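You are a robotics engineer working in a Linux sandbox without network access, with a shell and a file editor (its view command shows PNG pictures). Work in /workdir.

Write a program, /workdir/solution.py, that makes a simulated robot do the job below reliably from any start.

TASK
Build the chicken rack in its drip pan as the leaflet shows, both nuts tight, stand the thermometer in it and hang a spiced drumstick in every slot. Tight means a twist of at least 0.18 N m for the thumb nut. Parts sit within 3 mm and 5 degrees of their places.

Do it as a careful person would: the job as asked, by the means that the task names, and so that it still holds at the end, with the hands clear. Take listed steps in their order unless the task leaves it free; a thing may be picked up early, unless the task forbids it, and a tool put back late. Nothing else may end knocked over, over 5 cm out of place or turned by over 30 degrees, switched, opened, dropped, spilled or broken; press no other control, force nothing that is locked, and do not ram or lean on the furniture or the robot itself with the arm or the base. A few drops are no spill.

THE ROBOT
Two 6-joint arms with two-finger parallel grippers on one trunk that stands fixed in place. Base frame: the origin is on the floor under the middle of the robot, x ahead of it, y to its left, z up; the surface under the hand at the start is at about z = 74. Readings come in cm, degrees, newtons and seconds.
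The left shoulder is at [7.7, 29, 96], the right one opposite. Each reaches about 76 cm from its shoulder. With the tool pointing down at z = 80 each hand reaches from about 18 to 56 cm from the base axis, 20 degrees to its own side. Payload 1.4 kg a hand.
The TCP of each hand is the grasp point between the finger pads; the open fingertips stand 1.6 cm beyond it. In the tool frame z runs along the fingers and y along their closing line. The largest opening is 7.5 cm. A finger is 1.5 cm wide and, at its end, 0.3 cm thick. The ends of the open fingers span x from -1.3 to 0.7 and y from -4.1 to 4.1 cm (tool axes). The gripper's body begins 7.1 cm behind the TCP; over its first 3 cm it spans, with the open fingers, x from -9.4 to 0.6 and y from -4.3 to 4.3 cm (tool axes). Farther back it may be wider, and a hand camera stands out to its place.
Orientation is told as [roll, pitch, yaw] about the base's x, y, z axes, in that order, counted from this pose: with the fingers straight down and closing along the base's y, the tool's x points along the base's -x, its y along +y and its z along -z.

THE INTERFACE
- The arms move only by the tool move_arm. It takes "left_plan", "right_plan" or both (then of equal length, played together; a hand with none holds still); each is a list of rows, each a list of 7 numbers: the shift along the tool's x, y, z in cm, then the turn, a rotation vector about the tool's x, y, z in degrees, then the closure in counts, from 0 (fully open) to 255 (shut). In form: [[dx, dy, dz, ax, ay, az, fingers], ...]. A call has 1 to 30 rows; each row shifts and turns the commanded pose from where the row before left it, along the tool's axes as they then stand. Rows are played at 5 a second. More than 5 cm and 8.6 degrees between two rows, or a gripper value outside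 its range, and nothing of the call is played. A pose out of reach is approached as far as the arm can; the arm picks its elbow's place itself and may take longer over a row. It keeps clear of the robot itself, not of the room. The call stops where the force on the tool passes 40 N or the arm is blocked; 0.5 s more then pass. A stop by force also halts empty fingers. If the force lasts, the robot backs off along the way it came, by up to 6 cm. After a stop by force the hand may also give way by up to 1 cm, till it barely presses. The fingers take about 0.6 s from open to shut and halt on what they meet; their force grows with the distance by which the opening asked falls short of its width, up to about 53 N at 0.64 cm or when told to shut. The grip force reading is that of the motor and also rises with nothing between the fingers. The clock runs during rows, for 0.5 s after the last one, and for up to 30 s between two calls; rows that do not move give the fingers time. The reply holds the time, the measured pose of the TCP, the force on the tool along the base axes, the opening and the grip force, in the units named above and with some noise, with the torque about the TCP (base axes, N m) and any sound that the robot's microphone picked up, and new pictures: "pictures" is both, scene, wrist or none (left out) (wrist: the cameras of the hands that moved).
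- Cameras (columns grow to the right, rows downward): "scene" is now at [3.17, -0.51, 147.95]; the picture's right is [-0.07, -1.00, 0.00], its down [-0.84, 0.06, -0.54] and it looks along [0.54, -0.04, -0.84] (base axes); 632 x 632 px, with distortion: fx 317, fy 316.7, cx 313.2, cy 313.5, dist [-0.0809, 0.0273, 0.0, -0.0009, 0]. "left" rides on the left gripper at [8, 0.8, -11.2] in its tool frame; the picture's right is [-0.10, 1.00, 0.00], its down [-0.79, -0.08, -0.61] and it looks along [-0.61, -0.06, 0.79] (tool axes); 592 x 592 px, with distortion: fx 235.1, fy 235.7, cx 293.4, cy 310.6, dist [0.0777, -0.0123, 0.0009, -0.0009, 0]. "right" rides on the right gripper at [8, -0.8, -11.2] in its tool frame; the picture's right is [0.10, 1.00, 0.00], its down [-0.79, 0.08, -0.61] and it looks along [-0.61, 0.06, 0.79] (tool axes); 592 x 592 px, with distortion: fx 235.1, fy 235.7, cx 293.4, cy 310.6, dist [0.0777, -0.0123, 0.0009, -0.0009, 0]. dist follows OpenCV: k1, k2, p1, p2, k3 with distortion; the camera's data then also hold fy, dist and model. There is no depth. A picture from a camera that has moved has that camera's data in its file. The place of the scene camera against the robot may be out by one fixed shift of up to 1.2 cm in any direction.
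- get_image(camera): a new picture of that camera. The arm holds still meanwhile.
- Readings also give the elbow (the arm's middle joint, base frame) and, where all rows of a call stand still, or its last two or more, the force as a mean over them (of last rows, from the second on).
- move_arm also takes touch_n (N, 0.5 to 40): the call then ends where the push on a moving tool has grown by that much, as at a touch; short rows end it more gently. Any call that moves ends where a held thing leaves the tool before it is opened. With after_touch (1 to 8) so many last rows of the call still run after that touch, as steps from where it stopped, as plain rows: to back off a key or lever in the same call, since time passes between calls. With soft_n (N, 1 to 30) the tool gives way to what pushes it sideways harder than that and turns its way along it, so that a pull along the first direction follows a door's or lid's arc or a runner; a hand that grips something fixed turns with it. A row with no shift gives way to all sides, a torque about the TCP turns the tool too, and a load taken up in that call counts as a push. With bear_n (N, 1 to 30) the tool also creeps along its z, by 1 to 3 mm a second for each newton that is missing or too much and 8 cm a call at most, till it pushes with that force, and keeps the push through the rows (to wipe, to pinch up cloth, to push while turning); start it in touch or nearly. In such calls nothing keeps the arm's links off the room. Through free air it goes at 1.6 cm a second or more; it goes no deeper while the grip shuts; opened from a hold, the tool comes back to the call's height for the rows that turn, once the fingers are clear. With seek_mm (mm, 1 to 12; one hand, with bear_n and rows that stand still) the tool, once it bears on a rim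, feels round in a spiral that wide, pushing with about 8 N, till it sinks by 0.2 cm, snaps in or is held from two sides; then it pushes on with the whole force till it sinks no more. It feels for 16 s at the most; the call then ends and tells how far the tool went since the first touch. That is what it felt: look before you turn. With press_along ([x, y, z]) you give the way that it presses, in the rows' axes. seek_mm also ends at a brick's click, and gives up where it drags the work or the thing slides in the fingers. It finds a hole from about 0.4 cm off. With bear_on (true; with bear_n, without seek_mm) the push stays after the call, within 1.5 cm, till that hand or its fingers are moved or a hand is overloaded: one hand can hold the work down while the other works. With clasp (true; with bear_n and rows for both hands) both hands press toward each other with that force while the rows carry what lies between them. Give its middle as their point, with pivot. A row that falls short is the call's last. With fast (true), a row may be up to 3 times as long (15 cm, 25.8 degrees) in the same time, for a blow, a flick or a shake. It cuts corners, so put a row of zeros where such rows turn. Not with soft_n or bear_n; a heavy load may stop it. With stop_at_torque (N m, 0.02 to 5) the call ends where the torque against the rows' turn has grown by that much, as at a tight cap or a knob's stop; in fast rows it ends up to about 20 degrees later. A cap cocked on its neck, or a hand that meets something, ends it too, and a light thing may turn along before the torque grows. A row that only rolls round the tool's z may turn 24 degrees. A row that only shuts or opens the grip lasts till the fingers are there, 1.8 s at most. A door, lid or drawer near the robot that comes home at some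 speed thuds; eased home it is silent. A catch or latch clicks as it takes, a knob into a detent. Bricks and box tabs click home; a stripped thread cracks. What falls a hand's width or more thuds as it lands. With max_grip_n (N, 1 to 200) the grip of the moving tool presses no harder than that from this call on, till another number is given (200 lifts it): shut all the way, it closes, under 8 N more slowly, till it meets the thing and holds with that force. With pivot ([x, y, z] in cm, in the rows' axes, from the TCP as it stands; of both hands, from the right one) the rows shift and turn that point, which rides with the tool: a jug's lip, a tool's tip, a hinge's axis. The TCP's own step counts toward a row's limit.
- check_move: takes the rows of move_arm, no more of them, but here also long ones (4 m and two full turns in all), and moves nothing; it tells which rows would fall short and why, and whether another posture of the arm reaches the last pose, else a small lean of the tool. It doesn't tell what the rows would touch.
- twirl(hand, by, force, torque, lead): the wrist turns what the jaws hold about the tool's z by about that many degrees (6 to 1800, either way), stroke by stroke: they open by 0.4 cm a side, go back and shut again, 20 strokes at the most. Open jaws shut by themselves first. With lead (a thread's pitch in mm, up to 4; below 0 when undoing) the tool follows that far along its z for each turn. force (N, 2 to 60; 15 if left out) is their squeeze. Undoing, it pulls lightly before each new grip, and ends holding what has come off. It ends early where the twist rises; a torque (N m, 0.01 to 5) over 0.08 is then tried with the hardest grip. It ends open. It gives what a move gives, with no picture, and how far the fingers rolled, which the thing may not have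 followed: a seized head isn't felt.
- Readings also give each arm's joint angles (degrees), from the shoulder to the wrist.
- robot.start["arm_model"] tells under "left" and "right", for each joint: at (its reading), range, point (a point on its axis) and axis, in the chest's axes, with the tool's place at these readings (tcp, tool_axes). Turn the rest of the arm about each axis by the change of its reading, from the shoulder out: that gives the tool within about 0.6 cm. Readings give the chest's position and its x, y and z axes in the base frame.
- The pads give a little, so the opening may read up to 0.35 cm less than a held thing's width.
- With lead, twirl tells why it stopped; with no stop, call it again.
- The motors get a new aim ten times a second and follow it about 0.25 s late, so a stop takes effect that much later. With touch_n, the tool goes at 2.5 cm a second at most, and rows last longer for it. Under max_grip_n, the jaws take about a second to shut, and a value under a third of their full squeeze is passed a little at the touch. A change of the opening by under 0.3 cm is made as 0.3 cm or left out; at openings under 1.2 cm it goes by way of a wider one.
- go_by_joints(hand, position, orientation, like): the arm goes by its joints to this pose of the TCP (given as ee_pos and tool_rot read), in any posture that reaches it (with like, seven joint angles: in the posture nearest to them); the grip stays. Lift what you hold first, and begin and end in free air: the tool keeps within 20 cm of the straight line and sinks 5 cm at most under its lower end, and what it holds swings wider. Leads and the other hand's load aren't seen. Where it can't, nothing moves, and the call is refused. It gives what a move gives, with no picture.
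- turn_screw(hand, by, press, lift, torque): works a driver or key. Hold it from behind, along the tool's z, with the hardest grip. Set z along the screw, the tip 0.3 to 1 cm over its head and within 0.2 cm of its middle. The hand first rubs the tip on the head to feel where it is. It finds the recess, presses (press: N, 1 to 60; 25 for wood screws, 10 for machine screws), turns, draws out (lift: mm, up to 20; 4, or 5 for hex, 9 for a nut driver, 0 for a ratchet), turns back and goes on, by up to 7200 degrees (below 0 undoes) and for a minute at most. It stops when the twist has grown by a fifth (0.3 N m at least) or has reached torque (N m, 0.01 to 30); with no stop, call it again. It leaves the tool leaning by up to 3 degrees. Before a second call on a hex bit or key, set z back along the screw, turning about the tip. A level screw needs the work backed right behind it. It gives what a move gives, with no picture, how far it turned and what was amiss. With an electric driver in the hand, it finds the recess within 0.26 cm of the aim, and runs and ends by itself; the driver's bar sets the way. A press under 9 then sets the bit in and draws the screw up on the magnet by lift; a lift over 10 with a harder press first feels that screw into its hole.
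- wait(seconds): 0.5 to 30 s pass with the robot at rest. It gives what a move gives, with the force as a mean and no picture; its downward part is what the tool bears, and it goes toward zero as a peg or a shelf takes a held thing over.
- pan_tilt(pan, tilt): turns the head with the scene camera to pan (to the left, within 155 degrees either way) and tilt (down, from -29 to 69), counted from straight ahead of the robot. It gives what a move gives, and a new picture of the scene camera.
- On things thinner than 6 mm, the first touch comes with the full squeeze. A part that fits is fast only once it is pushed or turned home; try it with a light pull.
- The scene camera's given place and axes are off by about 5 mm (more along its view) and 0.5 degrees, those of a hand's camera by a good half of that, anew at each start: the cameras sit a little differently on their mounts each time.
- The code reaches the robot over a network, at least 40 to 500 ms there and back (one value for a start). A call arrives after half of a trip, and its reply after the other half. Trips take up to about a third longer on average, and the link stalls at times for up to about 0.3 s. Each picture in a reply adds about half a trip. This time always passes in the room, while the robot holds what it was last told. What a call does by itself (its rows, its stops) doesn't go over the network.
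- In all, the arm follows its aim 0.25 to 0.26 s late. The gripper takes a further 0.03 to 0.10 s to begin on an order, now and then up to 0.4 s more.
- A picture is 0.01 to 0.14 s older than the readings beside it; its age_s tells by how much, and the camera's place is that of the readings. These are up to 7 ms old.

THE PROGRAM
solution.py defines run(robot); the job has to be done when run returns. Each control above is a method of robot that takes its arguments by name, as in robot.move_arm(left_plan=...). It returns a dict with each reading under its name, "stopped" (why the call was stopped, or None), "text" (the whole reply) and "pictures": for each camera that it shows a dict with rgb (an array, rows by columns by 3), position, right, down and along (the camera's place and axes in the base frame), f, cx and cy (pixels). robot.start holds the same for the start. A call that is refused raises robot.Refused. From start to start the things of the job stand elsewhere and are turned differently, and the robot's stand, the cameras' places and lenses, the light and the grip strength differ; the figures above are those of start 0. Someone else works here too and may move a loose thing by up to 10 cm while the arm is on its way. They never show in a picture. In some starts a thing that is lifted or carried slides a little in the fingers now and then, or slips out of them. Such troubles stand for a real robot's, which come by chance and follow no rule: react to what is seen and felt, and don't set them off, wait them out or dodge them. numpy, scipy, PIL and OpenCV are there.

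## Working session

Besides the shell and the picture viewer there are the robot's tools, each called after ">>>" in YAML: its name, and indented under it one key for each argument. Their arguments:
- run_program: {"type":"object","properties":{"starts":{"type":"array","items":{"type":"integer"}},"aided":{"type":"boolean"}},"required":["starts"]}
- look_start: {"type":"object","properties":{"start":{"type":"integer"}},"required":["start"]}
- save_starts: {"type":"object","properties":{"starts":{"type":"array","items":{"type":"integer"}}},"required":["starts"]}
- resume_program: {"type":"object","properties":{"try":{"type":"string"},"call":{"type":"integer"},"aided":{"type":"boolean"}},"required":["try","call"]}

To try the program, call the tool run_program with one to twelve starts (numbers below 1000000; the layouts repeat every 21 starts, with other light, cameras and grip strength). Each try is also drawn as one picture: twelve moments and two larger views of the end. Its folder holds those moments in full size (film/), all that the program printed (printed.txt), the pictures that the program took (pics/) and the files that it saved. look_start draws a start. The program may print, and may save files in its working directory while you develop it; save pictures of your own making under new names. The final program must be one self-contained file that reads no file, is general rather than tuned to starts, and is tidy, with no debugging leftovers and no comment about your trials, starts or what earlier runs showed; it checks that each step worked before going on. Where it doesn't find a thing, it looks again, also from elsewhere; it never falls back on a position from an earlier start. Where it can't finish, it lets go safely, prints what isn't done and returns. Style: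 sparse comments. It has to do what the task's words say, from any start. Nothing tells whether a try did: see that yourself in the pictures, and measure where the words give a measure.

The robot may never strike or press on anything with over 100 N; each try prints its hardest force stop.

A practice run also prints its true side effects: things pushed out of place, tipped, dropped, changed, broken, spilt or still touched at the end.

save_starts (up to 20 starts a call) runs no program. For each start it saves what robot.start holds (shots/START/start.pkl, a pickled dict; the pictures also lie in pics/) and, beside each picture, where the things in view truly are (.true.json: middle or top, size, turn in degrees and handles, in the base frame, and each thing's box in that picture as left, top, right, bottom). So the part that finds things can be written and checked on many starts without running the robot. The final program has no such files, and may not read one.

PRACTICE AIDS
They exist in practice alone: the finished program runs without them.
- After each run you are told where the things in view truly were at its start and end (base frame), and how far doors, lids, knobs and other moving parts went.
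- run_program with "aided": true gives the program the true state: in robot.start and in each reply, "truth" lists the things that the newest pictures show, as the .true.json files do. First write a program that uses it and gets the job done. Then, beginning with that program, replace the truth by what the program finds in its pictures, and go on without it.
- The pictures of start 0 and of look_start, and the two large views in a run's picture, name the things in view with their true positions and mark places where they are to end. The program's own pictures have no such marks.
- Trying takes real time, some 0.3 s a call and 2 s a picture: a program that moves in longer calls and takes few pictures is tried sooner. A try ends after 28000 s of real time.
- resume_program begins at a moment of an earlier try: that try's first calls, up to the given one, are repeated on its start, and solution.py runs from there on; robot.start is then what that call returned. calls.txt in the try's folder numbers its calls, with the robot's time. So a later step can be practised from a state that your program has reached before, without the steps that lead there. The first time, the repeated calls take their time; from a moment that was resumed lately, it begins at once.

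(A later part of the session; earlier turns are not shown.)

>>> resume_program:
  try: "023_start3"
  call: 454
  aided: true

```text
start 3: the program ran to its end; ended at 1050 s after 122 calls; force stops 0; side effects: cr leg20 broken; cr dial is still touched; picture: runs/025_start3/film.png
truly, at the start (base frame, cm): drip pan middle [44.9, -10.4, 75.0], turned 87.0 degrees; rack upright middle [33.7, -47.5, 82.2], turned -79.0 degrees; rack upright middle [40.3, -46.7, 82.2], turned -92.0 degrees; cross brace middle [49.4, 39.4, 74.6], turned -87.0 degrees; slotted rail middle [43.9, 29.3, 75.0], turned -93.0 degrees; oven thermometer middle [27.2, -47.7, 75.8], turned 6.0 degrees; spiced drumstick middle [32.9, 14.6, 76.5], turned 176.0 degrees; spiced drumstick middle [39.9, 14.1, 76.5], turned 176.0 degrees; spiced drumstick middle [46.9, 13.7, 76.5], turned 176.0 degrees; spiced drumstick middle [53.9, 13.2, 76.5], turned 176.0 degrees; spiced drumstick middle [60.9, 12.8, 76.5], turned 176.0 degrees; spiced drumstick middle [31.8, -28.9, 76.5], turned -5.0 degrees; spiced drumstick middle [38.7, -29.5, 76.5], turned -5.0 degrees; spiced drumstick middle [45.7, -30.2, 76.5], turned -5.0 degrees; spiced drumstick middle [52.7, -30.8, 76.5], turned -5.0 degrees; spiced drumstick middle [59.6, -31.4, 76.5], turned -5.0 degrees
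truly, at the end (base frame, cm): drip pan middle [44.9, -10.4, 75.0], turned 87.0 degrees; rack upright middle [31.5, -9.7, 82.6], turned -94.0 degrees; rack upright middle [58.2, -11.3, 82.6], turned -94.0 degrees; cross brace middle [44.9, -10.5, 76.2], turned -93.0 degrees; slotted rail middle [44.8, -10.5, 90.2], turned -94.0 degrees; oven thermometer middle [44.8, -10.5, 89.3], turned 54.0 degrees; spiced drumstick middle [54.3, -7.9, 85.0], turned 3.0 degrees; spiced drumstick middle [39.9, 14.1, 76.6], turned 176.0 degrees; spiced drumstick middle [46.9, 13.7, 76.6], turned 176.0 degrees; spiced drumstick middle [53.9, 13.2, 76.6], turned 176.0 degrees; spiced drumstick middle [53.9, -14.1, 85.0], turned 134.0 degrees; spiced drumstick middle [49.2, -14.1, 85.0], turned 145.0 degrees; spiced drumstick middle [48.2, -30.5, 76.5], turned 4.0 degrees; spiced drumstick middle [52.7, -30.8, 76.5], turned -6.0 degrees; spiced drumstick middle [59.6, -31.4, 76.5], turned -5.0 degrees; thumb nut middle [50.7, -52.1, 74.9], turned 112.0 degrees
%s arm stopped: %s' % (self.hand, stopped))
<run_path>.Trouble: the right arm stopped: out of reach
```

```bash
cd /workdir; cat runs/025_start3/dbg.txt | cut -c1-170; cat /tmp/o1
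```

```text
   1 PLAN drumstick 1s right w 2.25 at [ 30. -34.  77.] q [-33.  32. 130.  31.  70.  59.] to [ 52. -14.  91.] q [  8.  21. 128. -35.  55. -13.] cost 1.3 1.2
   1 [ 0.95  0.   -0.31] [-0.76  0.    5.2 ]
   9 see r inn 0.10 nu9 bl9 d999 | dr 1.00 moved 0.01/0.0 [ 0.06 -0.01  0.06]
  11 see r inn 0.04 nu9 bl9 d999 | dr 0.98 moved 0.00/0.0 [ 0.06 -0.    0.07]
  13 see r inn 0.06 nu9 d99 | dr 0.97 moved 0.00/0.0 [ 0.06 -0.    0.07]
  14 jaws (0, 200) 1.79 56.1
  16 see r inn 0.02 nu9 bl8 d999 | dr 0.58 moved 0.05/0.6 [-0.08 -0.03  0.12]
  16 lifted [-0.07 -0.99 -0.11] [([31.9, -28.9, 79.4], 96)]
  20 see r inn 0.19 up8 br3 ra7 d997 | pa 0.76 moved 0.14/0.0 | dr 0.67 moved 0.06/0.6 [ 0.06 -0.23 -0.01]
  20 at [-0.3  -5.74  1.02 -0.55 -0.06  0.19] [([53.5, -19.6, 86.1], 1)] [-0.3  0.2  0.5] 0.07773847867251842
  23 see r inn 0.01 up6 br1 ra8 d77 | pa 0.77 moved 0.06/0.0 | dr 0.67 moved 0.04/0.4 [ 0.05 -0.26  0.  ]
  23 at [-0.15 -3.77  0.93  0.77  0.84 -0.65] [([53.6, -17.5, 86.0], 3)] [-0.4  0.5 -1.2] 0.07452015853491724
  25 see r inn 0.02 up6 br0 ra7 d87 | pa 0.93 moved 0.01/0.1 | dr 0.69 moved 0.04/0.4 [ 0.07 -0.32  0.03]
  25 at [-0.09 -2.08  0.96 -0.11  0.13 -0.3 ] [([53.7, -15.8, 86.0], 2)] [-1.9  0.4  0.1] 0.07027626369367516
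  27 see r inn 0.07 up7 br1 ra7 d67 | pa 0.97 moved 0.02/0.1 | dr 0.68 moved 0.00/0.0 [ 0.04 -0.27 -0.04]
  27 in [ 0.09 -0.11  0.88 -0.13  0.16 -0.3 ]
  28 low [ 0.08 -0.14  0.41 -0.29  0.64 -0.27]
  32 see r inn 0.05 up8 ra9 d977 | pa 1.00 moved 0.03/0.1 | dr 0.71 moved 0.88/0.4 [0.56 0.55 0.26]
  32 hung [ 0.7   0.51  0.18  0.06 -0.37  0.01]
  32 PLAN drumstick 1s right w 2.25 at [ 37. -35.  77.] q [-31.  45. 109.  42.  62.  61.] to [ 48. -14.  91.] q [  7.  14. 125. -12.  47. -27.] cost 1.4 1.2
  32 [ 0.9   0.   -0.44] [-0.72  0.    5.3 ]
  37 see r inn 0.08 pa9 bl8 d999 | dr 0.89 moved 0.00/0.0 [ 0.14 -0.07  0.08]
  39 see r inn 0.13 pa9 nu9 th8 bl9 d89 | dr 0.85 moved 0.01/0.0 [ 0.14 -0.06  0.08]
  42 see r inn 0.06 nu9 th7 bl9 d89 | dr 0.80 moved 0.01/0.0 [ 0.14 -0.05  0.08]
  43 jaws (0, 6) 2.24 7.0
  45 see r inn 0.05 pa8 nu9 th9 bl9 d999 | dr 0.99 moved 1.94/20.1 [0.08 0.12 0.13]
  45 lifted [-0.09 -0.97  0.24] [([38.9, -29.8, 77.6], 75)]
  48 see r inn 0.04 up9 up6 br1 ra8 d4786338 | pa 0.89 moved 0.01/0.1 | dr 0.88 moved 2.12/21.5 [ 0.13  0.19 -0.11]
  48 at [  0.36  -5.27   1.03  17.11 -13.5    0.26] [([50.4, -18.1, 86.5], 23)] [ 2.5 -1.2 -0.1] 0.06876926738325227
  50 see r inn 0.03 up8 up8 br4 ra6 d1098 | pa 0.84 moved 0.01/0.1 | dr 0.93 moved 0.07/0.3 [ 0.1   0.17 -0.14]
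  50 at [-0.31 -4.    0.99 -0.16  0.49 -0.08] [([48.8, -18.0, 86.2], 0)] [-2.8 -1.4 -0.3] 0.0742809354944507
  53 see r inn 0.13 up8 up8 br4 ra7 d298 | pa 0.83 moved 0.02/0.0 | dr 0.93 moved 0.02/0.3 [ 0.07  0.24 -0.14]
  53 at [-0.1  -2.02  1.09 -0.47 -0.2  -0.22] [([49.1, -16.1, 86.3], 1)] [0.6 0.2 0.2] 0.07439185541735624
  55 see r inn 0.04 up8 up8 br4 ra7 d68 | pa 0.76 moved 0.01/0.0 | dr 0.93 moved 0.02/0.1 [ 0.06  0.16 -0.12]
  55 in [ 0.17 -0.01  0.91 -0.13 -0.55 -0.22]
  56 low [ 0.09 -0.05  0.41 -0.34  0.09 -0.12]
  60 see r inn 0.02 up8 up8 br5 ra7 nu9 d158598 | pa 0.78 moved 0.02/0.0 | dr 0.90 moved 0.15/0.4 [0.02 0.05 0.08]
  60 hung [ 0.07 -0.14  0.01 -0.36 -0.01 -0.01]
  60 PLAN drumstick 1s left w 2.25 at [32. 20. 77.] q [ -9.  40. 129.  22.  51.  74.] to [53. -7. 91.] q [ 28.  58.  47.  38.  44. -43.] cost 1.5 1.1
  60 [ 0.83  0.   -0.56] [-0.66  0.    5.4 ]
  64 see l inn 0.05 pa9 d889 | dr 1.00 moved 0.02/0.0 [-0.09 -0.02  0.06]
  66 see l inn 0.05  d889 | dr 1.00 moved 0.01/0.0 [-0.09 -0.03  0.06]
  68 see l inn 0.01  d98 | dr 0.96 moved 0.01/0.0 [-0.08 -0.03  0.06]
  69 jaws (0, 20) 2.17 16.1
  71 see l inn 0.10 pa9 d889 | dr 1.00 moved 0.09/1.0 [-0.09 -0.01  0.12]
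  71 lifted [ 0.05  0.99 -0.11] [([33.0, 14.6, 79.5], 96)]
  75 see l inn 0.11 up7 up8 br3 ra6 nu8 th9 d395 | pa 0.79 moved 0.04/0.0 | dr 0.93 moved 0.01/0.1 [0.05 0.25 0.1 ]
  75 at [0.09 6.1  0.23 0.59 0.81 0.25] [([54.2, -1.9, 85.2], 1)] [-3.5  1.2 -1. ] 0.08241290350832849
  77 see l inn 0.09 up6 up9 br2 ra8 nu9 th9 d993 | pa 0.82 moved 0.02/0.0 | dr 0.93 moved 0.00/0.1 [0.   0.28 0.09]
  77 at [0.22 3.96 0.83 0.13 0.43 0.01] [([54.4, -4.1, 85.8], 1)] [-4.   1.4 -1.2] 0.08325439785361312
  80 see l inn 0.11 up5 up8 br0 ra8 th9 d983 | pa 0.91 moved 0.02/0.0 | dr 0.91 moved 0.01/0.0 [0.09 0.3  0.13]
  80 at [0.18 1.99 0.86 0.05 1.37 0.82] [([54.2, -6.1, 85.8], 2)] [-1.2  0.3 -0.7] 0.08962072221791088
  82 see l inn 0.07 up5 br0 ra9 nu4 th9 d794 | pa 0.95 moved 0.02/0.0 | dr 0.86 moved 0.01/0.1 [0.06 0.28 0.03]
  82 in [0.08 0.15 0.66 0.37 0.45 0.55]
  83 low [0.12 0.1  0.7  0.27 0.43 0.57]
  87 see l inn 0.24 up7 up8 br0 ra8 bl3 d3793 | pa 0.94 moved 0.01/0.0 | dr 0.79 moved 0.12/0.7 [0.   0.17 0.05]
  87 hung [ 0.09  0.07 -0.02  0.7   0.1  -0.01]
  87 PLAN thermometer 2s right w 3.6 at [ 27. -51.  76.] q [-58.  60.  80.  71.  77.  22.] to [ 43. -10.  92.] q [ 43.  24.  99.  43. 144.  72.] cost 1.0 0.9
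  92 see r inn 0.05 nu8 d0 | th 0.88 moved 0.01/0.1 [0.15 0.01 0.06]
  94 see r inn 0.07 nu6 d | th 0.87 moved 0.01/0.1 [0.15 0.03 0.06]
  96 see r inn 0.10  d | th 0.97 moved 0.02/0.1 [0.17 0.03 0.06]
  97 jaws (0, 30) 3.5 27.4
 105 see rl inn 0.06 0.06 up7 br8 ra8 nu8 bl9 up7 nu8 d81607799 | pa 0.83 moved 0.06/0.0 | th 0.80 moved 0.04/0.5 [0.04 0.01 0.05]
 108 see rl inn 0.04 0.03 up7 ra7 nu8 bl9 up6 br9 nu8 d81507599 | pa 0.81 moved 0.00/0.0 | th 0.84 moved 0.02/0.3 [0.03 0.04 0.01]
 108   over [ 0.18 -0.11  0.17 -0.29 -0.24  0.02] [-0.2  0.4  0.3]
 110 settle [ 0.18 -0.11  0.17] [-0.   -0.12  0.08] [-0.05 -0.06  0.01]
 112 see rl inn 0.10 0.03 up7 ra8 nu8 bl9 up7 br9 nu8 d81505699 | pa 0.79 moved 0.00/0.0 | th 0.81 moved 0.01/0.2 [ 0.11 -0.   -0.01]
 112   over [-0.11 -0.06 -0.06 -0.31  0.58  0.56] [ 0.8  0.7 -0.5]
 115 see rl inn 0.03 0.02 up7 ra7 nu8 bl9 up8 br9 nu8 d92406799 | pa 0.77 moved 0.01/0.0 | th 0.84 moved 0.00/0.0 [ 0.06  0.07 -0.01]
 115   over [-0.02  0.05 -0.06  0.24  0.18  0.07] [ 0.7 -0.2  0.7]
 116   dip [-0.06 -0.01 -0.64 -0.79  1.24  0.08] [ 0.4 -0.4  0.5]
 118 see rl inn 0.06 0.02 up7 br9 ra7 nu8 bl9 up8 nu8 d81506699 | pa 0.75 moved 0.00/0.0 | th 0.86 moved 0.02/0.2 [0.06 0.03 0.01]
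 118   seen [-0.07 -0.03 -0.68 -0.82  1.11  0.01]
 119 down [ 0.07  0.03  5.42  0.16 -0.13  0.02] [ 0.6  2.4 -0.7]
 120 down [ 0.03  0.01  3.98  0.27 -0.1  -0.23] [0.  0.4 0. ]
 121 down [ 0.   -0.08  2.    0.01 -0.03  0.1 ] [-1.3 -0.5  0.6]
 122 TEXT out of reach ['right hand out of reach, approached as far as the arm can: row 5 (row 5: the arm would meet the other arm; short by 0.4 cm and 0.0 degrees)']
 122 Traceback (most recent call last):
  File "solution.py", line 1976, in run
    arm.glide(j.aim(hop, shifted(goal(), z * Z)), 0.4, 0 * Z); say('down', j.miss(hop, goal()), arm.force)
    ~~~~~~~~~^^^^^^^^^^^^^^^^^^^^^^^^^^^^^^^^^^^^^^^^^^^^^^^^
  File "solution.py", line 1433, in glide
    self.follow(path, 1, push, point)
    ~~~~~~~~~~~^^^^^^^^^^^^^^^^^^^^^^
  File "solution.py", line 1413, in follow
    self.play(aims, rest, **options)
    ~~~~~~~~~^^^^^^^^^^^^^^^^^^^^^^^
  File "solution.py", line 1375, in play
    raise Trouble('the %s arm stopped: %s' % (self.hand, stopped))
<run_path>.Trouble: the right arm stopped: out of reach

0 r [ 64. -24.] pick [49, 49, 17] hang [23, 24, 20, 20, 14] k3 k3 k3 k2 k2 | k3 k3 k3 k2 k2 | m7 m7 m7 m7 m9
0 l [65. 15.] pick [51, 42, 0] hang [22, 20, 16, 14, 8] k2 k2 k2 k2 k2 | k4 k3 k3 k3 k3 | -- -- -- -- --
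1 r [ 65. -24.] pick [57, 40, 0] hang [24, 22, 19, 14, 9] k3 k3 k3 k2 k2 | m6 m6 m6 m8 m9 | -- -- -- -- --
1 l [65. 16.] pick [45, 41, 0] hang [21, 18, 15, 8, 7] k3 k2 k3 k2 k2 | k3 k3 k3 k3 k3 | -- -- -- -- --
3 r [ 60. -31.] pick [49, 54, 34] hang [22, 22, 22, 21, 20] k3 k3 k3 k3 k3 | k3 k3 k3 k3 k2 | m6 m6 m6 m6 m6
3 l [61. 13.] pick [51, 53, 24] hang [20, 19, 15, 14, 9] k3 k3 k3 k3 k3 | k3 k3 k3 k2 k2 | m7 m6 m6 m9 m9
4 r [ 50. -27.] pick [27, 59, 62] hang [21, 22, 23, 24, 22] k4 k4 k4 k4 k4 | k3 k3 k3 k3 k3 | k3 k3 k3 k3 k3
4 l [48. 14.] pick [5, 47, 46] hang [20, 21, 19, 20, 19] -- -- -- -- -- | k3 k3 k3 k3 k3 | k3 k3 k3 k3 k3
5 r [ 63. -24.] pick [58, 58, 55] hang [24, 21, 18, 13, 10] k3 k3 k3 k2 k2 | k2 k2 k2 k2 k2 | k3 k3 k3 k3 k3
5 l [65. 18.] pick [48, 44, 6] hang [21, 19, 16, 11, 8] k3 k2 k3 k2 k2 | k3 k2 k3 k2 k2 | m7 m7 m7 -- --
7 r [ 53. -24.] pick [23, 58, 60] hang [22, 22, 22, 21, 18] m8 m8 m8 m8 m8 | k3 k3 k3 k3 k2 | k3 k3 k3 k3 k2
7 l [54. 18.] pick [34, 50, 48] hang [20, 22, 19, 21, 19] k5 k5 k5 k5 k5 | k3 k3 k3 k3 k2 | k2 k2 k2 k2 k2
9 r [ 68. -26.] pick [54, 32, 0] hang [24, 22, 18, 14, 8] k3 k3 k3 k2 k2 | m6 m6 m6 m8 m10 | -- -- -- -- --
9 l [70. 14.] pick [49, 21, 0] hang [21, 17, 13, 8, 7] k2 k2 k3 k2 k2 | m6 m7 m7 -- -- | -- -- -- -- --
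10 r [ 69. -22.] pick [54, 27, 0] hang [21, 19, 14, 7, 6] k3 k2 k3 k2 k2 | m6 m6 m7 -- -- | -- -- -- -- --
10 l [70. 18.] pick [56, 18, 0] hang [21, 18, 14, 8, 7] k2 k2 k3 k2 k2 | m6 m6 m8 -- -- | -- -- -- -- --
13 r [ 65. -24.] pick [55, 33, 0] hang [23, 24, 20, 20, 14] k3 k2 k3 k2 k2 | m6 m6 m6 m6 m8 | -- -- -- -- --
13 l [62. 20.] pick [47, 50, 24] hang [24, 21, 18, 15, 8] k3 k3 k3 k3 k3 | k3 k3 k3 k2 k2 | m6 m6 m6 m7 --
17 r [ 66. -23.] pick [52, 29, 0] hang [24, 22, 20, 16, 12] k3 k3 k3 k2 k2 | m6 m6 m6 m8 m7 | -- -- -- -- --
17 l [65. 13.] pick [49, 30, 0] hang [21, 19, 14, 9, 7] k3 k2 k3 k2 k2 | m6 m6 m7 m9 -- | -- -- -- -- --
```

```bash
cd /workdir; wc -l src/* x/*; cat mk.sh ed.py
```

```text
    91 src/a_geom.py
   144 src/b_shape.py
    78 src/base0.py
   169 src/c_parts.py
   117 src/d_arm.py
   115 src/e_vision.py
   437 src/f_world.py
   168 src/g_find.py
   241 src/h_motion.py
    83 src/i_grasp.py
   142 src/j_work.py
    25 x/cal.py
   105 x/dev.py
    58 x/e1.py
   137 x/e2.py
    15 x/e3.py
    34 x/e4.py
    27 x/e5.py
    22 x/e6.py
    38 x/e7.py
   129 x/job.py
  2375 total
#!/bin/bash
# mk.sh [extra files]: builds solution.py from src/[a-z]_*.py plus optional experiment files
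cd /workdir; cat src/[a-z]_*.py "$@" > solution.py; python -c "import ast;ast.parse(open('/workdir/solution.py').read())"
def _p(p):
    import glob
    return glob.glob('/workdir/src/%s_*.py'%p)[0] if len(p)==1 else p
def sub(p,a,b,new):
    p=_p(p); s=open(p).read(); i=s.index(a); j=s.index(b,i+1) if b else len(s); open(p,'w').write(s[:i]+new+s[j:])
def rep(p,a,b,n=1):
    p=_p(p); s=open(p).read(); assert s.count(a)==n or (n==0 and a in s),(a,s.count(a)); open(p,'w').write(s.replace(a,b))
```

```bash
cd /workdir; cat src/a_geom.py src/b_shape.py src/c_parts.py
```

```text
import collections
import copy
import functools
import itertools
import math

import cv2
import numpy as np
from scipy.linalg import block_diag
from scipy.spatial import ConvexHull
from scipy.spatial.distance import cdist

TABLE = 74.0
HANDS = ('left', 'right')
SIDE = {'left': 1, 'right': -1}
X, Y, Z = np.eye(3)
DOWN = np.diag([-1.0, 1.0, -1.0])


# ---------------------------------------------------------------- geometry (cm, degrees)

def norm(v):
    return float(np.linalg.norm(v))


def unit(v):
    v = np.asarray(v, float)
    return v / (np.linalg.norm(v, axis=-1, keepdims=True) + 1e-12)


def rotation(k, a):
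    i, j, a = (k + 1) % 3, (k + 2) % 3, np.radians(a)
    R = np.zeros(np.shape(a) + (3, 3))
    R[..., k, k] = 1
    R[..., i, i] = R[..., j, j] = np.cos(a)
    R[..., j, i] = np.sin(a)
    R[..., i, j] = -R[..., j, i]
    return R


Rx, Ry, Rz = (functools.partial(rotation, k) for k in range(3))


def turn(v):
    return cv2.Rodrigues(np.radians(np.asarray(v, float)))[0]


def turn_of(R):
    return np.degrees(cv2.Rodrigues(np.ascontiguousarray(R[:3, :3]))[0].ravel())


def pose(p=(0, 0, 0), R=None):
    T = np.eye(4)
    T[:3, 3] = p
    if R is not None:
        T[:3, :3] = R
    return T


def inv(T):
    return pose(-T[:3, :3].T @ T[:3, 3], T[:3, :3].T)


def apply(T, P):
    return np.asarray(P, float) @ T[:3, :3].T + T[:3, 3]


def shifted(T, v):
    return pose(T[:3, 3] + v, T[:3, :3])


def between(A, B, t):
    return pose(A[:3, 3] + t * (B[:3, 3] - A[:3, 3]), turn(t * turn_of(B[:3, :3] @ A[:3, :3].T)) @ A[:3, :3])


def gap(A, B, point=(0, 0, 0)):
    """The shift of a point and the turn, in base axes, that lead from one pose to another."""
    return np.r_[apply(B, point) - apply(A, point), turn_of(B[:3, :3] @ A[:3, :3].T)]


def heading(v):
    return math.degrees(math.atan2(v[1], v[0]))


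def wrap(a, period=360.0):
    return (a + period / 2) % period - period / 2


def angle(u, v):
    return math.degrees(math.acos(np.clip(unit(u) @ unit(v), -1, 1)))


# ---------------------------------------------------------------- shapes

ANY, DARK, ORANGE, METAL, BRIGHT = range(5)
RIM, FACE = range(2)


class Shape:
    """Edges that show in a picture, convex solids that hide them or can be hit, and balls that can hit."""

    def __init__(self, step=0.4, rough=0.015):
        self.step = step
        self.rough = rough
        self.edges = np.zeros((0, 14))
        self.smooth = np.zeros((0, 6))
        self.solids = []
        self.balls = np.zeros((0, 4))
        self.extent, self.low, self.high = 0.0, np.zeros(3), np.zeros(3)

    def solid(self, points):
        points = np.asarray(points, float)
        planes = np.unique(ConvexHull(points).equations.round(5), axis=0)
        middle = (points.min(0) + points.max(0)) / 2
        self.solids.append((planes, middle, np.linalg.norm(points - middle, axis=1).max(), points))
        self.extent = max(self.extent, np.linalg.norm(points, axis=1).max())
        self.low, self.high = np.minimum(self.low, points.min(0)), np.maximum(self.high, points.max(0))

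    def edge(self, a, b, n1, n2, look, shows):
        """An edge between two faces; it shows on the RIM of the body, or when the second FACE does."""
        a, b = np.asarray(a, float), np.asarray(b, float)
        n = max(1, round(norm(b - a) / self.step))
        t = (np.arange(n)[:, None] + 0.5) / n
        rest = np.r_[(b - a) / n, n1, n2, look, shows]
        self.edges = np.vstack([self.edges, np.c_[a + t * (b - a), np.tile(rest, (n, 1))]])

    def face(self, outline, z, up, look, shows=FACE):
        """A level face whose outline runs anticlockwise."""
        P = np.c_[np.asarray(outline, float), np.full(len(outline), z)]
        for a, b in zip(P, np.roll(P, -1, 0)):
            self.edge(a, b, unit(np.cross(b - a, Z)), up * Z, look, shows)

    def corners(self, outline, z0, z1, look):
        P = np.c_[np.asarray(outline, float), np.zeros(len(outline))]
        N = unit(np.cross(np.roll(P, -1, 0) - P, Z))
        for i, p in enumerate(P):
            self.edge(p + z0 * Z, p + z1 * Z, N[i - 1], N[i], look, RIM)

    def block(self, x0, x1, y0, y1, z0, z1):
        self.solid([(x, y, z) for x in (x0, x1) for y in (y0, y1) for z in (z0, z1)])

    def plate(self, x0, x1, y0, y1, z0, z1, look=METAL):
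        """A box whose sides mirror the ground, so that only its level faces show."""
        self.face(rectangle(x0, x1, y0, y1), z1, 1, look)
        self.face(rectangle(x0, x1, y0, y1), z0, -1, look)
        self.block(x0, x1, y0, y1, z0, z1)

    def box(self, x0, x1, y0, y1, z0, z1, look):
        self.face(rectangle(x0, x1, y0, y1), z1, 1, look, RIM)
        self.face(rectangle(x0, x1, y0, y1), z0, -1, look, RIM)
        self.corners(rectangle(x0, x1, y0, y1), z0, z1, look)
        self.block(x0, x1, y0, y1, z0, z1)

    def ring(self, x, r, z, out, up, look, shows=FACE):
        n = max(14, round(6.3 * r / self.step))
        u = circle(n)
        rest = np.tile(np.r_[up * Z, look, shows], (n, 1))
        self.edges = np.vstack([self.edges, np.c_[x * X + r * u + z * Z, np.cross(Z, u) * 6.3 * r / n, out * u, rest]])

    def lathe(self, profile, look):
        """A smooth surface about the z axis, from (radius, z) pairs with z rising."""
        p = np.asarray(profile, float)
        d = np.diff(p, axis=0)
        rows = np.c_[(p[1:] + p[:-1]) / 2, unit(d)[:, ::-1] * [1, -1], np.hypot(*d.T), np.full(len(d), look)]
        self.smooth = np.vstack([self.smooth, rows])

    def round_solid(self, profile, sides=12):
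        self.solid(np.vstack([r * circle(sides) + z * Z for r, z in profile]))

    def cylinder(self, r, z0, z1, look, shows=FACE):
        self.ring(0, r, z1, 1, 1, look, shows)
        self.ring(0, r, z0, 1, -1, look, shows)
        self.lathe([(r, z) for z in np.linspace(z0, z1, 2 + round((z1 - z0) / 0.3))], look)
        self.round_solid([(r, z0), (r, z1)])

    def beads(self, a, b, count, r):
        self.balls = np.vstack([self.balls, np.c_[np.linspace(a, b, count), np.full(count, r)]])

    def outline(self, eye):
        """Edge points that face the eye: place, piece of edge, outward direction, look."""
        E = self.edges
        ray = unit(eye - E[:, :3])
        a, b = (ray * E[:, 6:9]).sum(1), (ray * E[:, 9:12]).sum(1)
        rim = a * b < 0
        keep = np.where(E[:, 13] == FACE, b > 0.04, rim)
        rows = [np.c_[E[:, :6], E[:, 6:9] + rim[:, None] * E[:, 9:12], E[:, 12]][keep]]
        r, z, nr, nz, length, look = self.smooth.T
        c = (nr * r + nz * (z - eye[2])) / (nr * math.hypot(eye[0], eye[1]) + 1e-9)
        for sign in (1, -1) if len(r) else ():
            t = math.atan2(eye[1], eye[0]) + sign * np.arccos(np.clip(c, -1, 1))
            u = np.c_[np.cos(t), np.sin(t), 0 * t]
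            P = r[:, None] * u + np.outer(z, Z)
            N = nr[:, None] * u + np.outer(nz, Z)
            rows.append(np.c_[P, unit(np.cross(N, eye - P)) * length[:, None], N, look][abs(c) < 1])
        return np.vstack(rows)

    def hides(self, eye, P, grow=-0.015):
        D = P - eye
        length = np.linalg.norm(D, axis=1)
        hidden = np.zeros(len(P), bool)
        for planes, middle, radius, _ in self.solids:
            t = np.clip(D @ (middle - eye) / length ** 2, 0, 1)
            near = np.flatnonzero(~hidden & (np.linalg.norm(eye + t[:, None] * D - middle, axis=1) < radius + grow))
            if len(near):
                gap = planes[:, :3] @ eye + planes[:, 3] - grow
                rate = D[near] @ planes[:, :3].T + 1e-12
                t = -gap / rate
                enter = np.where(rate < 0, t, 0).max(1)
                leave = np.where(rate > 0, t, 1).min(1)
                hidden[near] = np.minimum(leave, 1) > np.maximum(enter, 0)
        return hidden

    def distance(self, P, within=5.0):
        best = np.zeros(len(P)) + within
        close = np.flatnonzero(np.maximum(self.low - P, P - self.high).max(1) < best)
        for planes, middle, radius, _ in self.solids if len(close) else ():
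            near = close[np.linalg.norm(P[close] - middle, axis=1) < radius + best[close]]
            if len(near):
                best[near] = np.minimum(best[near], (P[near] @ planes[:, :3].T + planes[:, 3]).max(1))
        return best


def circle(n):
    t = (np.arange(n) + 0.5) * 2 * math.pi / n
    return np.c_[np.cos(t), np.sin(t), np.zeros(n)]


def rectangle(x0, x1, y0, y1):
    x0, x1, y0, y1 = *sorted((x0, x1)), *sorted((y0, y1))
    return [(x0, y0), (x1, y0), (x1, y1), (x0, y1)]


def arc(x, y, r, a0, a1, n=3):
    return [(x + r * math.cos(a), y + r * math.sin(a)) for a in np.radians(np.linspace(a0, a1, n + 1))]


# ---------------------------------------------------------------- the parts

SPAN = 13.4
FLOOR = 0.4
SEAT = 1.1
FOOT = 1.2
CHEEK = 2.2
SHOULDER = 14.8
STUD_TOP = 16.4
PLATE = 0.3
SLOTS = [4.6 * k for k in range(-2, 3)]
SLOT_END = 2.5
BOARD = 0.8
KNOB = 4.95
DRUM_PROFILE = np.array([
    (0, 0), (.73, .12), (1.2, .45), (1.63, 1), (1.87, 1.8), (1.92, 2.8), (1.88, 4), (1.67, 5), (1.32, 6), (.99, 7),
    (.69, 8), (.62, 8.8), (.62, 9.6), (.68, 10.15), (1.02, 10.3), (1.13, 10.6), (1.05, 11), (.7, 11.35), (0, 11.5),
]) - [0, 5.75]


def mirrored(half):
    return half + [(-x, -y) for x, y in half]


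def pan_shape():
    s = Shape()
    s.face(mirrored(arc(14.85, 6.85, 1.15, 0, 90) + arc(-14.85, 6.85, 1.15, 90, 180)), 2.0, 1, METAL)
    s.block(-15.8, 15.8, -7.8, 7.8, 0, FLOOR - 0.05)
    for a in (1, -1):
        s.block(a * 15.6, a * 15.9, -7.3, 7.3, 0, 2.03)
        s.block(-15.3, 15.3, a * 7.6, a * 7.9, 0, 2.03)
        for b in (1, -1):
            s.box(a * SPAN - 1.8, a * SPAN + 1.8, b * 5.08, b * 5.44, FLOOR, SEAT, DARK)
            for c in (1, -1):
                s.box(a * SPAN + c * 1.48, a * SPAN + c * 1.82, b * 1.48, b * 5.42, FLOOR, SEAT, DARK)
    inside = s.distance(s.edges[:, :3] + 0.1 * s.edges[:, 6:9] - 0.1 * s.edges[:, 11:12] * Z) < 0
    by_wall = (s.edges[:, 12] == DARK) & (abs(s.edges[:, 0]) > SPAN + 1.75)
    s.edges = s.edges[~inside & ~by_wall]
    return s


def upright_shape():
    s = Shape(0.3)
    s.plate(-1.4, 1.4, -5, 5, 0, FOOT)
    s.plate(-1.1, 1.1, -2, 2, SHOULDER - 0.4, SHOULDER)
    s.corners(rectangle(-0.5, 0.5, -1.1, 1.1), CHEEK, SHOULDER - 0.4, METAL)
    s.block(-0.5, 0.5, -1.1, 1.1, FOOT, SHOULDER - 0.4)
    s.cylinder(0.25, SHOULDER, STUD_TOP, ANY)
    s.beads((0, 0, 15.2), (0, 0, 16.1), 2, 0.3)
    for a in (1, -1):
        for b in (1, -1):
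            s.plate(a * 0.5, a * 1.4, b * 0.7, b * 1.1, FOOT, CHEEK, ANY)
        s.beads((a * 0.85, -4.5, 0.6), (a * 0.85, 4.5, 0.6), 9, 0.6)
        s.beads((0, a * 0.6, 2), (0, a * 0.6, 14), 10, 0.6)
        s.beads((a * 0.8, -1.7, 14.6), (a * 0.8, 1.7, 14.6), 3, 0.3)
    return s


def brace_shape():
    s = Shape(0.3, 0.03)
    s.plate(-12.85, 12.85, -0.6, 0.6, -0.6, 0.6)
    s.beads((-12.25, 0, 0), (12.25, 0, 0), 25, 0.6)
    return s


def rail_shape():
    s = Shape(0.3)
    half = arc(14.2, 4.2, 0.8, 0, 90)
    for x in SLOTS[::-1]:
        half += [(x + 1.2, 5), (x + 0.79, 4.3)] + arc(x + 0.3, SLOT_END + 0.5, 0.49, 0, -90)
        half += arc(x - 0.3, SLOT_END + 0.5, 0.49, -90, -180) + [(x - 0.79, 4.3), (x - 1.2, 5)]
    half += arc(-14.2, 4.2, 0.8, 90, 180)
    ends = [-15] + [x + d for x in SLOTS for d in (-0.85, 0.85)] + [15]
    for x0, x1 in zip(ends[::2], ends[1::2]):
        tooth = rectangle(x0, x1, -4.2, 4.2) + rectangle(x0 + 0.7, x1 - 0.7, -5, 5)
        s.solid([(x, y, z) for x, y in tooth for z in (0, PLATE)])
    s.block(-11, 11, -SLOT_END, SLOT_END, 0, PLATE)
    s.cylinder(1.0, PLATE, 2.0, ANY)
    for z, up in ((PLATE, 1), (0, -1)):
        s.face(mirrored(half), z, up, METAL)
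        for a in (1, -1):
            s.ring(a * SPAN, 0.35, z, -1, up, METAL)
    for a in (1, -1):
        s.plate(a * 2, a * 10, -0.4, 0.4, PLATE, 1.7, ANY)
    for y in (-4.8, -2.4, 0, 2.4, 4.8):
        s.beads((-14.8, y, 0.2), (14.8, y, 0.2), 16, 0.2)
    return s


def nut_shape():
    s = Shape(0.25)
    s.cylinder(1.46, 0.72, 1.8, DARK, RIM)
    s.cylinder(0.85, 0, 0.72, ANY)
    s.ring(0, 0.32, 1.8, 1, 1, DARK)
    s.beads((0, 0, 0.6), (0, 0, 0.6), 1, 0.6)
    s.balls = np.vstack([s.balls, np.c_[0.9 * circle(8) + 1.2 * Z, np.full(8, 0.55)]])
    return s


def thermometer_shape():
    s = Shape(0.3)
    s.cylinder(1.8, 2.95, 4.15, METAL, RIM)
    s.lathe([(0.17, z) for z in np.linspace(-3.7, 2.9, 18)], METAL)
    s.round_solid([(0.15, -4.15), (0.15, 2.95)], 6)
    s.beads((0, 0, -4), (0, 0, 2), 8, 0.17)
    s.balls = np.vstack([s.balls, np.c_[1.2 * circle(8) + 3.55 * Z, np.full(8, 0.6)]])
    return s


def drumstick_shape():
    s = Shape(rough=0.1)
    n = len(DRUM_PROFILE)
    s.lathe(np.c_[tuple(np.interp(np.arange(0, n - 0.9, 0.5), range(n), v) for v in DRUM_PROFILE.T)], ORANGE)
    for part in ([1, 3, 4, 6, 7, 10], [10, 13], [14, 15, 16, 17]):
        s.round_solid(DRUM_PROFILE[part] * [0.9 if len(part) == 2 else 0.97, 1], 8)
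    for z, r in ((-3.9, 1.9), (-1.9, 1.9), (0, 1.4), (1.4, 1.0), (2.6, 0.65), (3.7, 0.62)):
        s.beads((0, 0, z), (0, 0, z), 1, r)
    s.balls = np.vstack([s.balls, np.c_[0.65 * circle(6) + 5.0 * Z, np.full(6, 0.5)]])
    return s


def board_shape():
    s = Shape(0.7, 0.04)
    s.plate(-16.75, 16.75, -7, 7, 0, BOARD, BRIGHT)
    return s


def block_shape():
    s = Shape(0.5, 0.03)
    s.face(rectangle(-2.5, 2.5, -2.5, 2.5), 0, -1, ANY, RIM)
    s.corners(rectangle(-2.5, 2.5, -2.5, 2.5), 0, 5.5, ANY)
    s.plate(-2.5, 2.5, -2.5, 2.5, 0, 5.5, BRIGHT)
    return s


def leaflet_shape():
    s = Shape(1.0, 0.06)
    up, front = Ry(-60) @ X, Ry(-60) @ Z
    a, b = np.array([0, 21, 0.45]), np.array([0, -21, 0.45])
    s.edge(a, b, -up, front, BRIGHT, FACE)
    s.edge(a, a + 30 * up, Y, front, BRIGHT, FACE)
    s.edge(b, b + 30 * up, -Y, front, BRIGHT, FACE)
    s.solid([p + d for p in (a, b) for d in (0 * X, 30 * up, 16 * X)])
    return s


def table_shape():
    """The table top, with the counter that overhangs its far side."""
    s = Shape(1.5, 0.3)
    s.face(rectangle(-35, 35, -52, 52), 0, 1, ANY)
    s.edges = s.edges[(abs(s.edges[:, 0]) < 32) | (abs(s.edges[:, 1]) < 49)]
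    s.block(-35, 35, -52, 52, -3, 0)
    s.block(9, 60, -80, 80, 38, 45)
    return s


def stand_shape():
    s = Shape()
    s.block(-15, 15.3, -40.3, 40.3, 70, 91)
    s.block(-4, 3, -4, 4, 90, 135)
    return s


SHAPES = {'pan': pan_shape(), 'upright': upright_shape(), 'brace': brace_shape(), 'rail': rail_shape(),
          'nut': nut_shape(), 'thermometer': thermometer_shape(), 'drumstick': drumstick_shape(),
          'board': board_shape(), 'block': block_shape(), 'leaflet': leaflet_shape(), 'table': table_shape()}
STAND = stand_shape()
```

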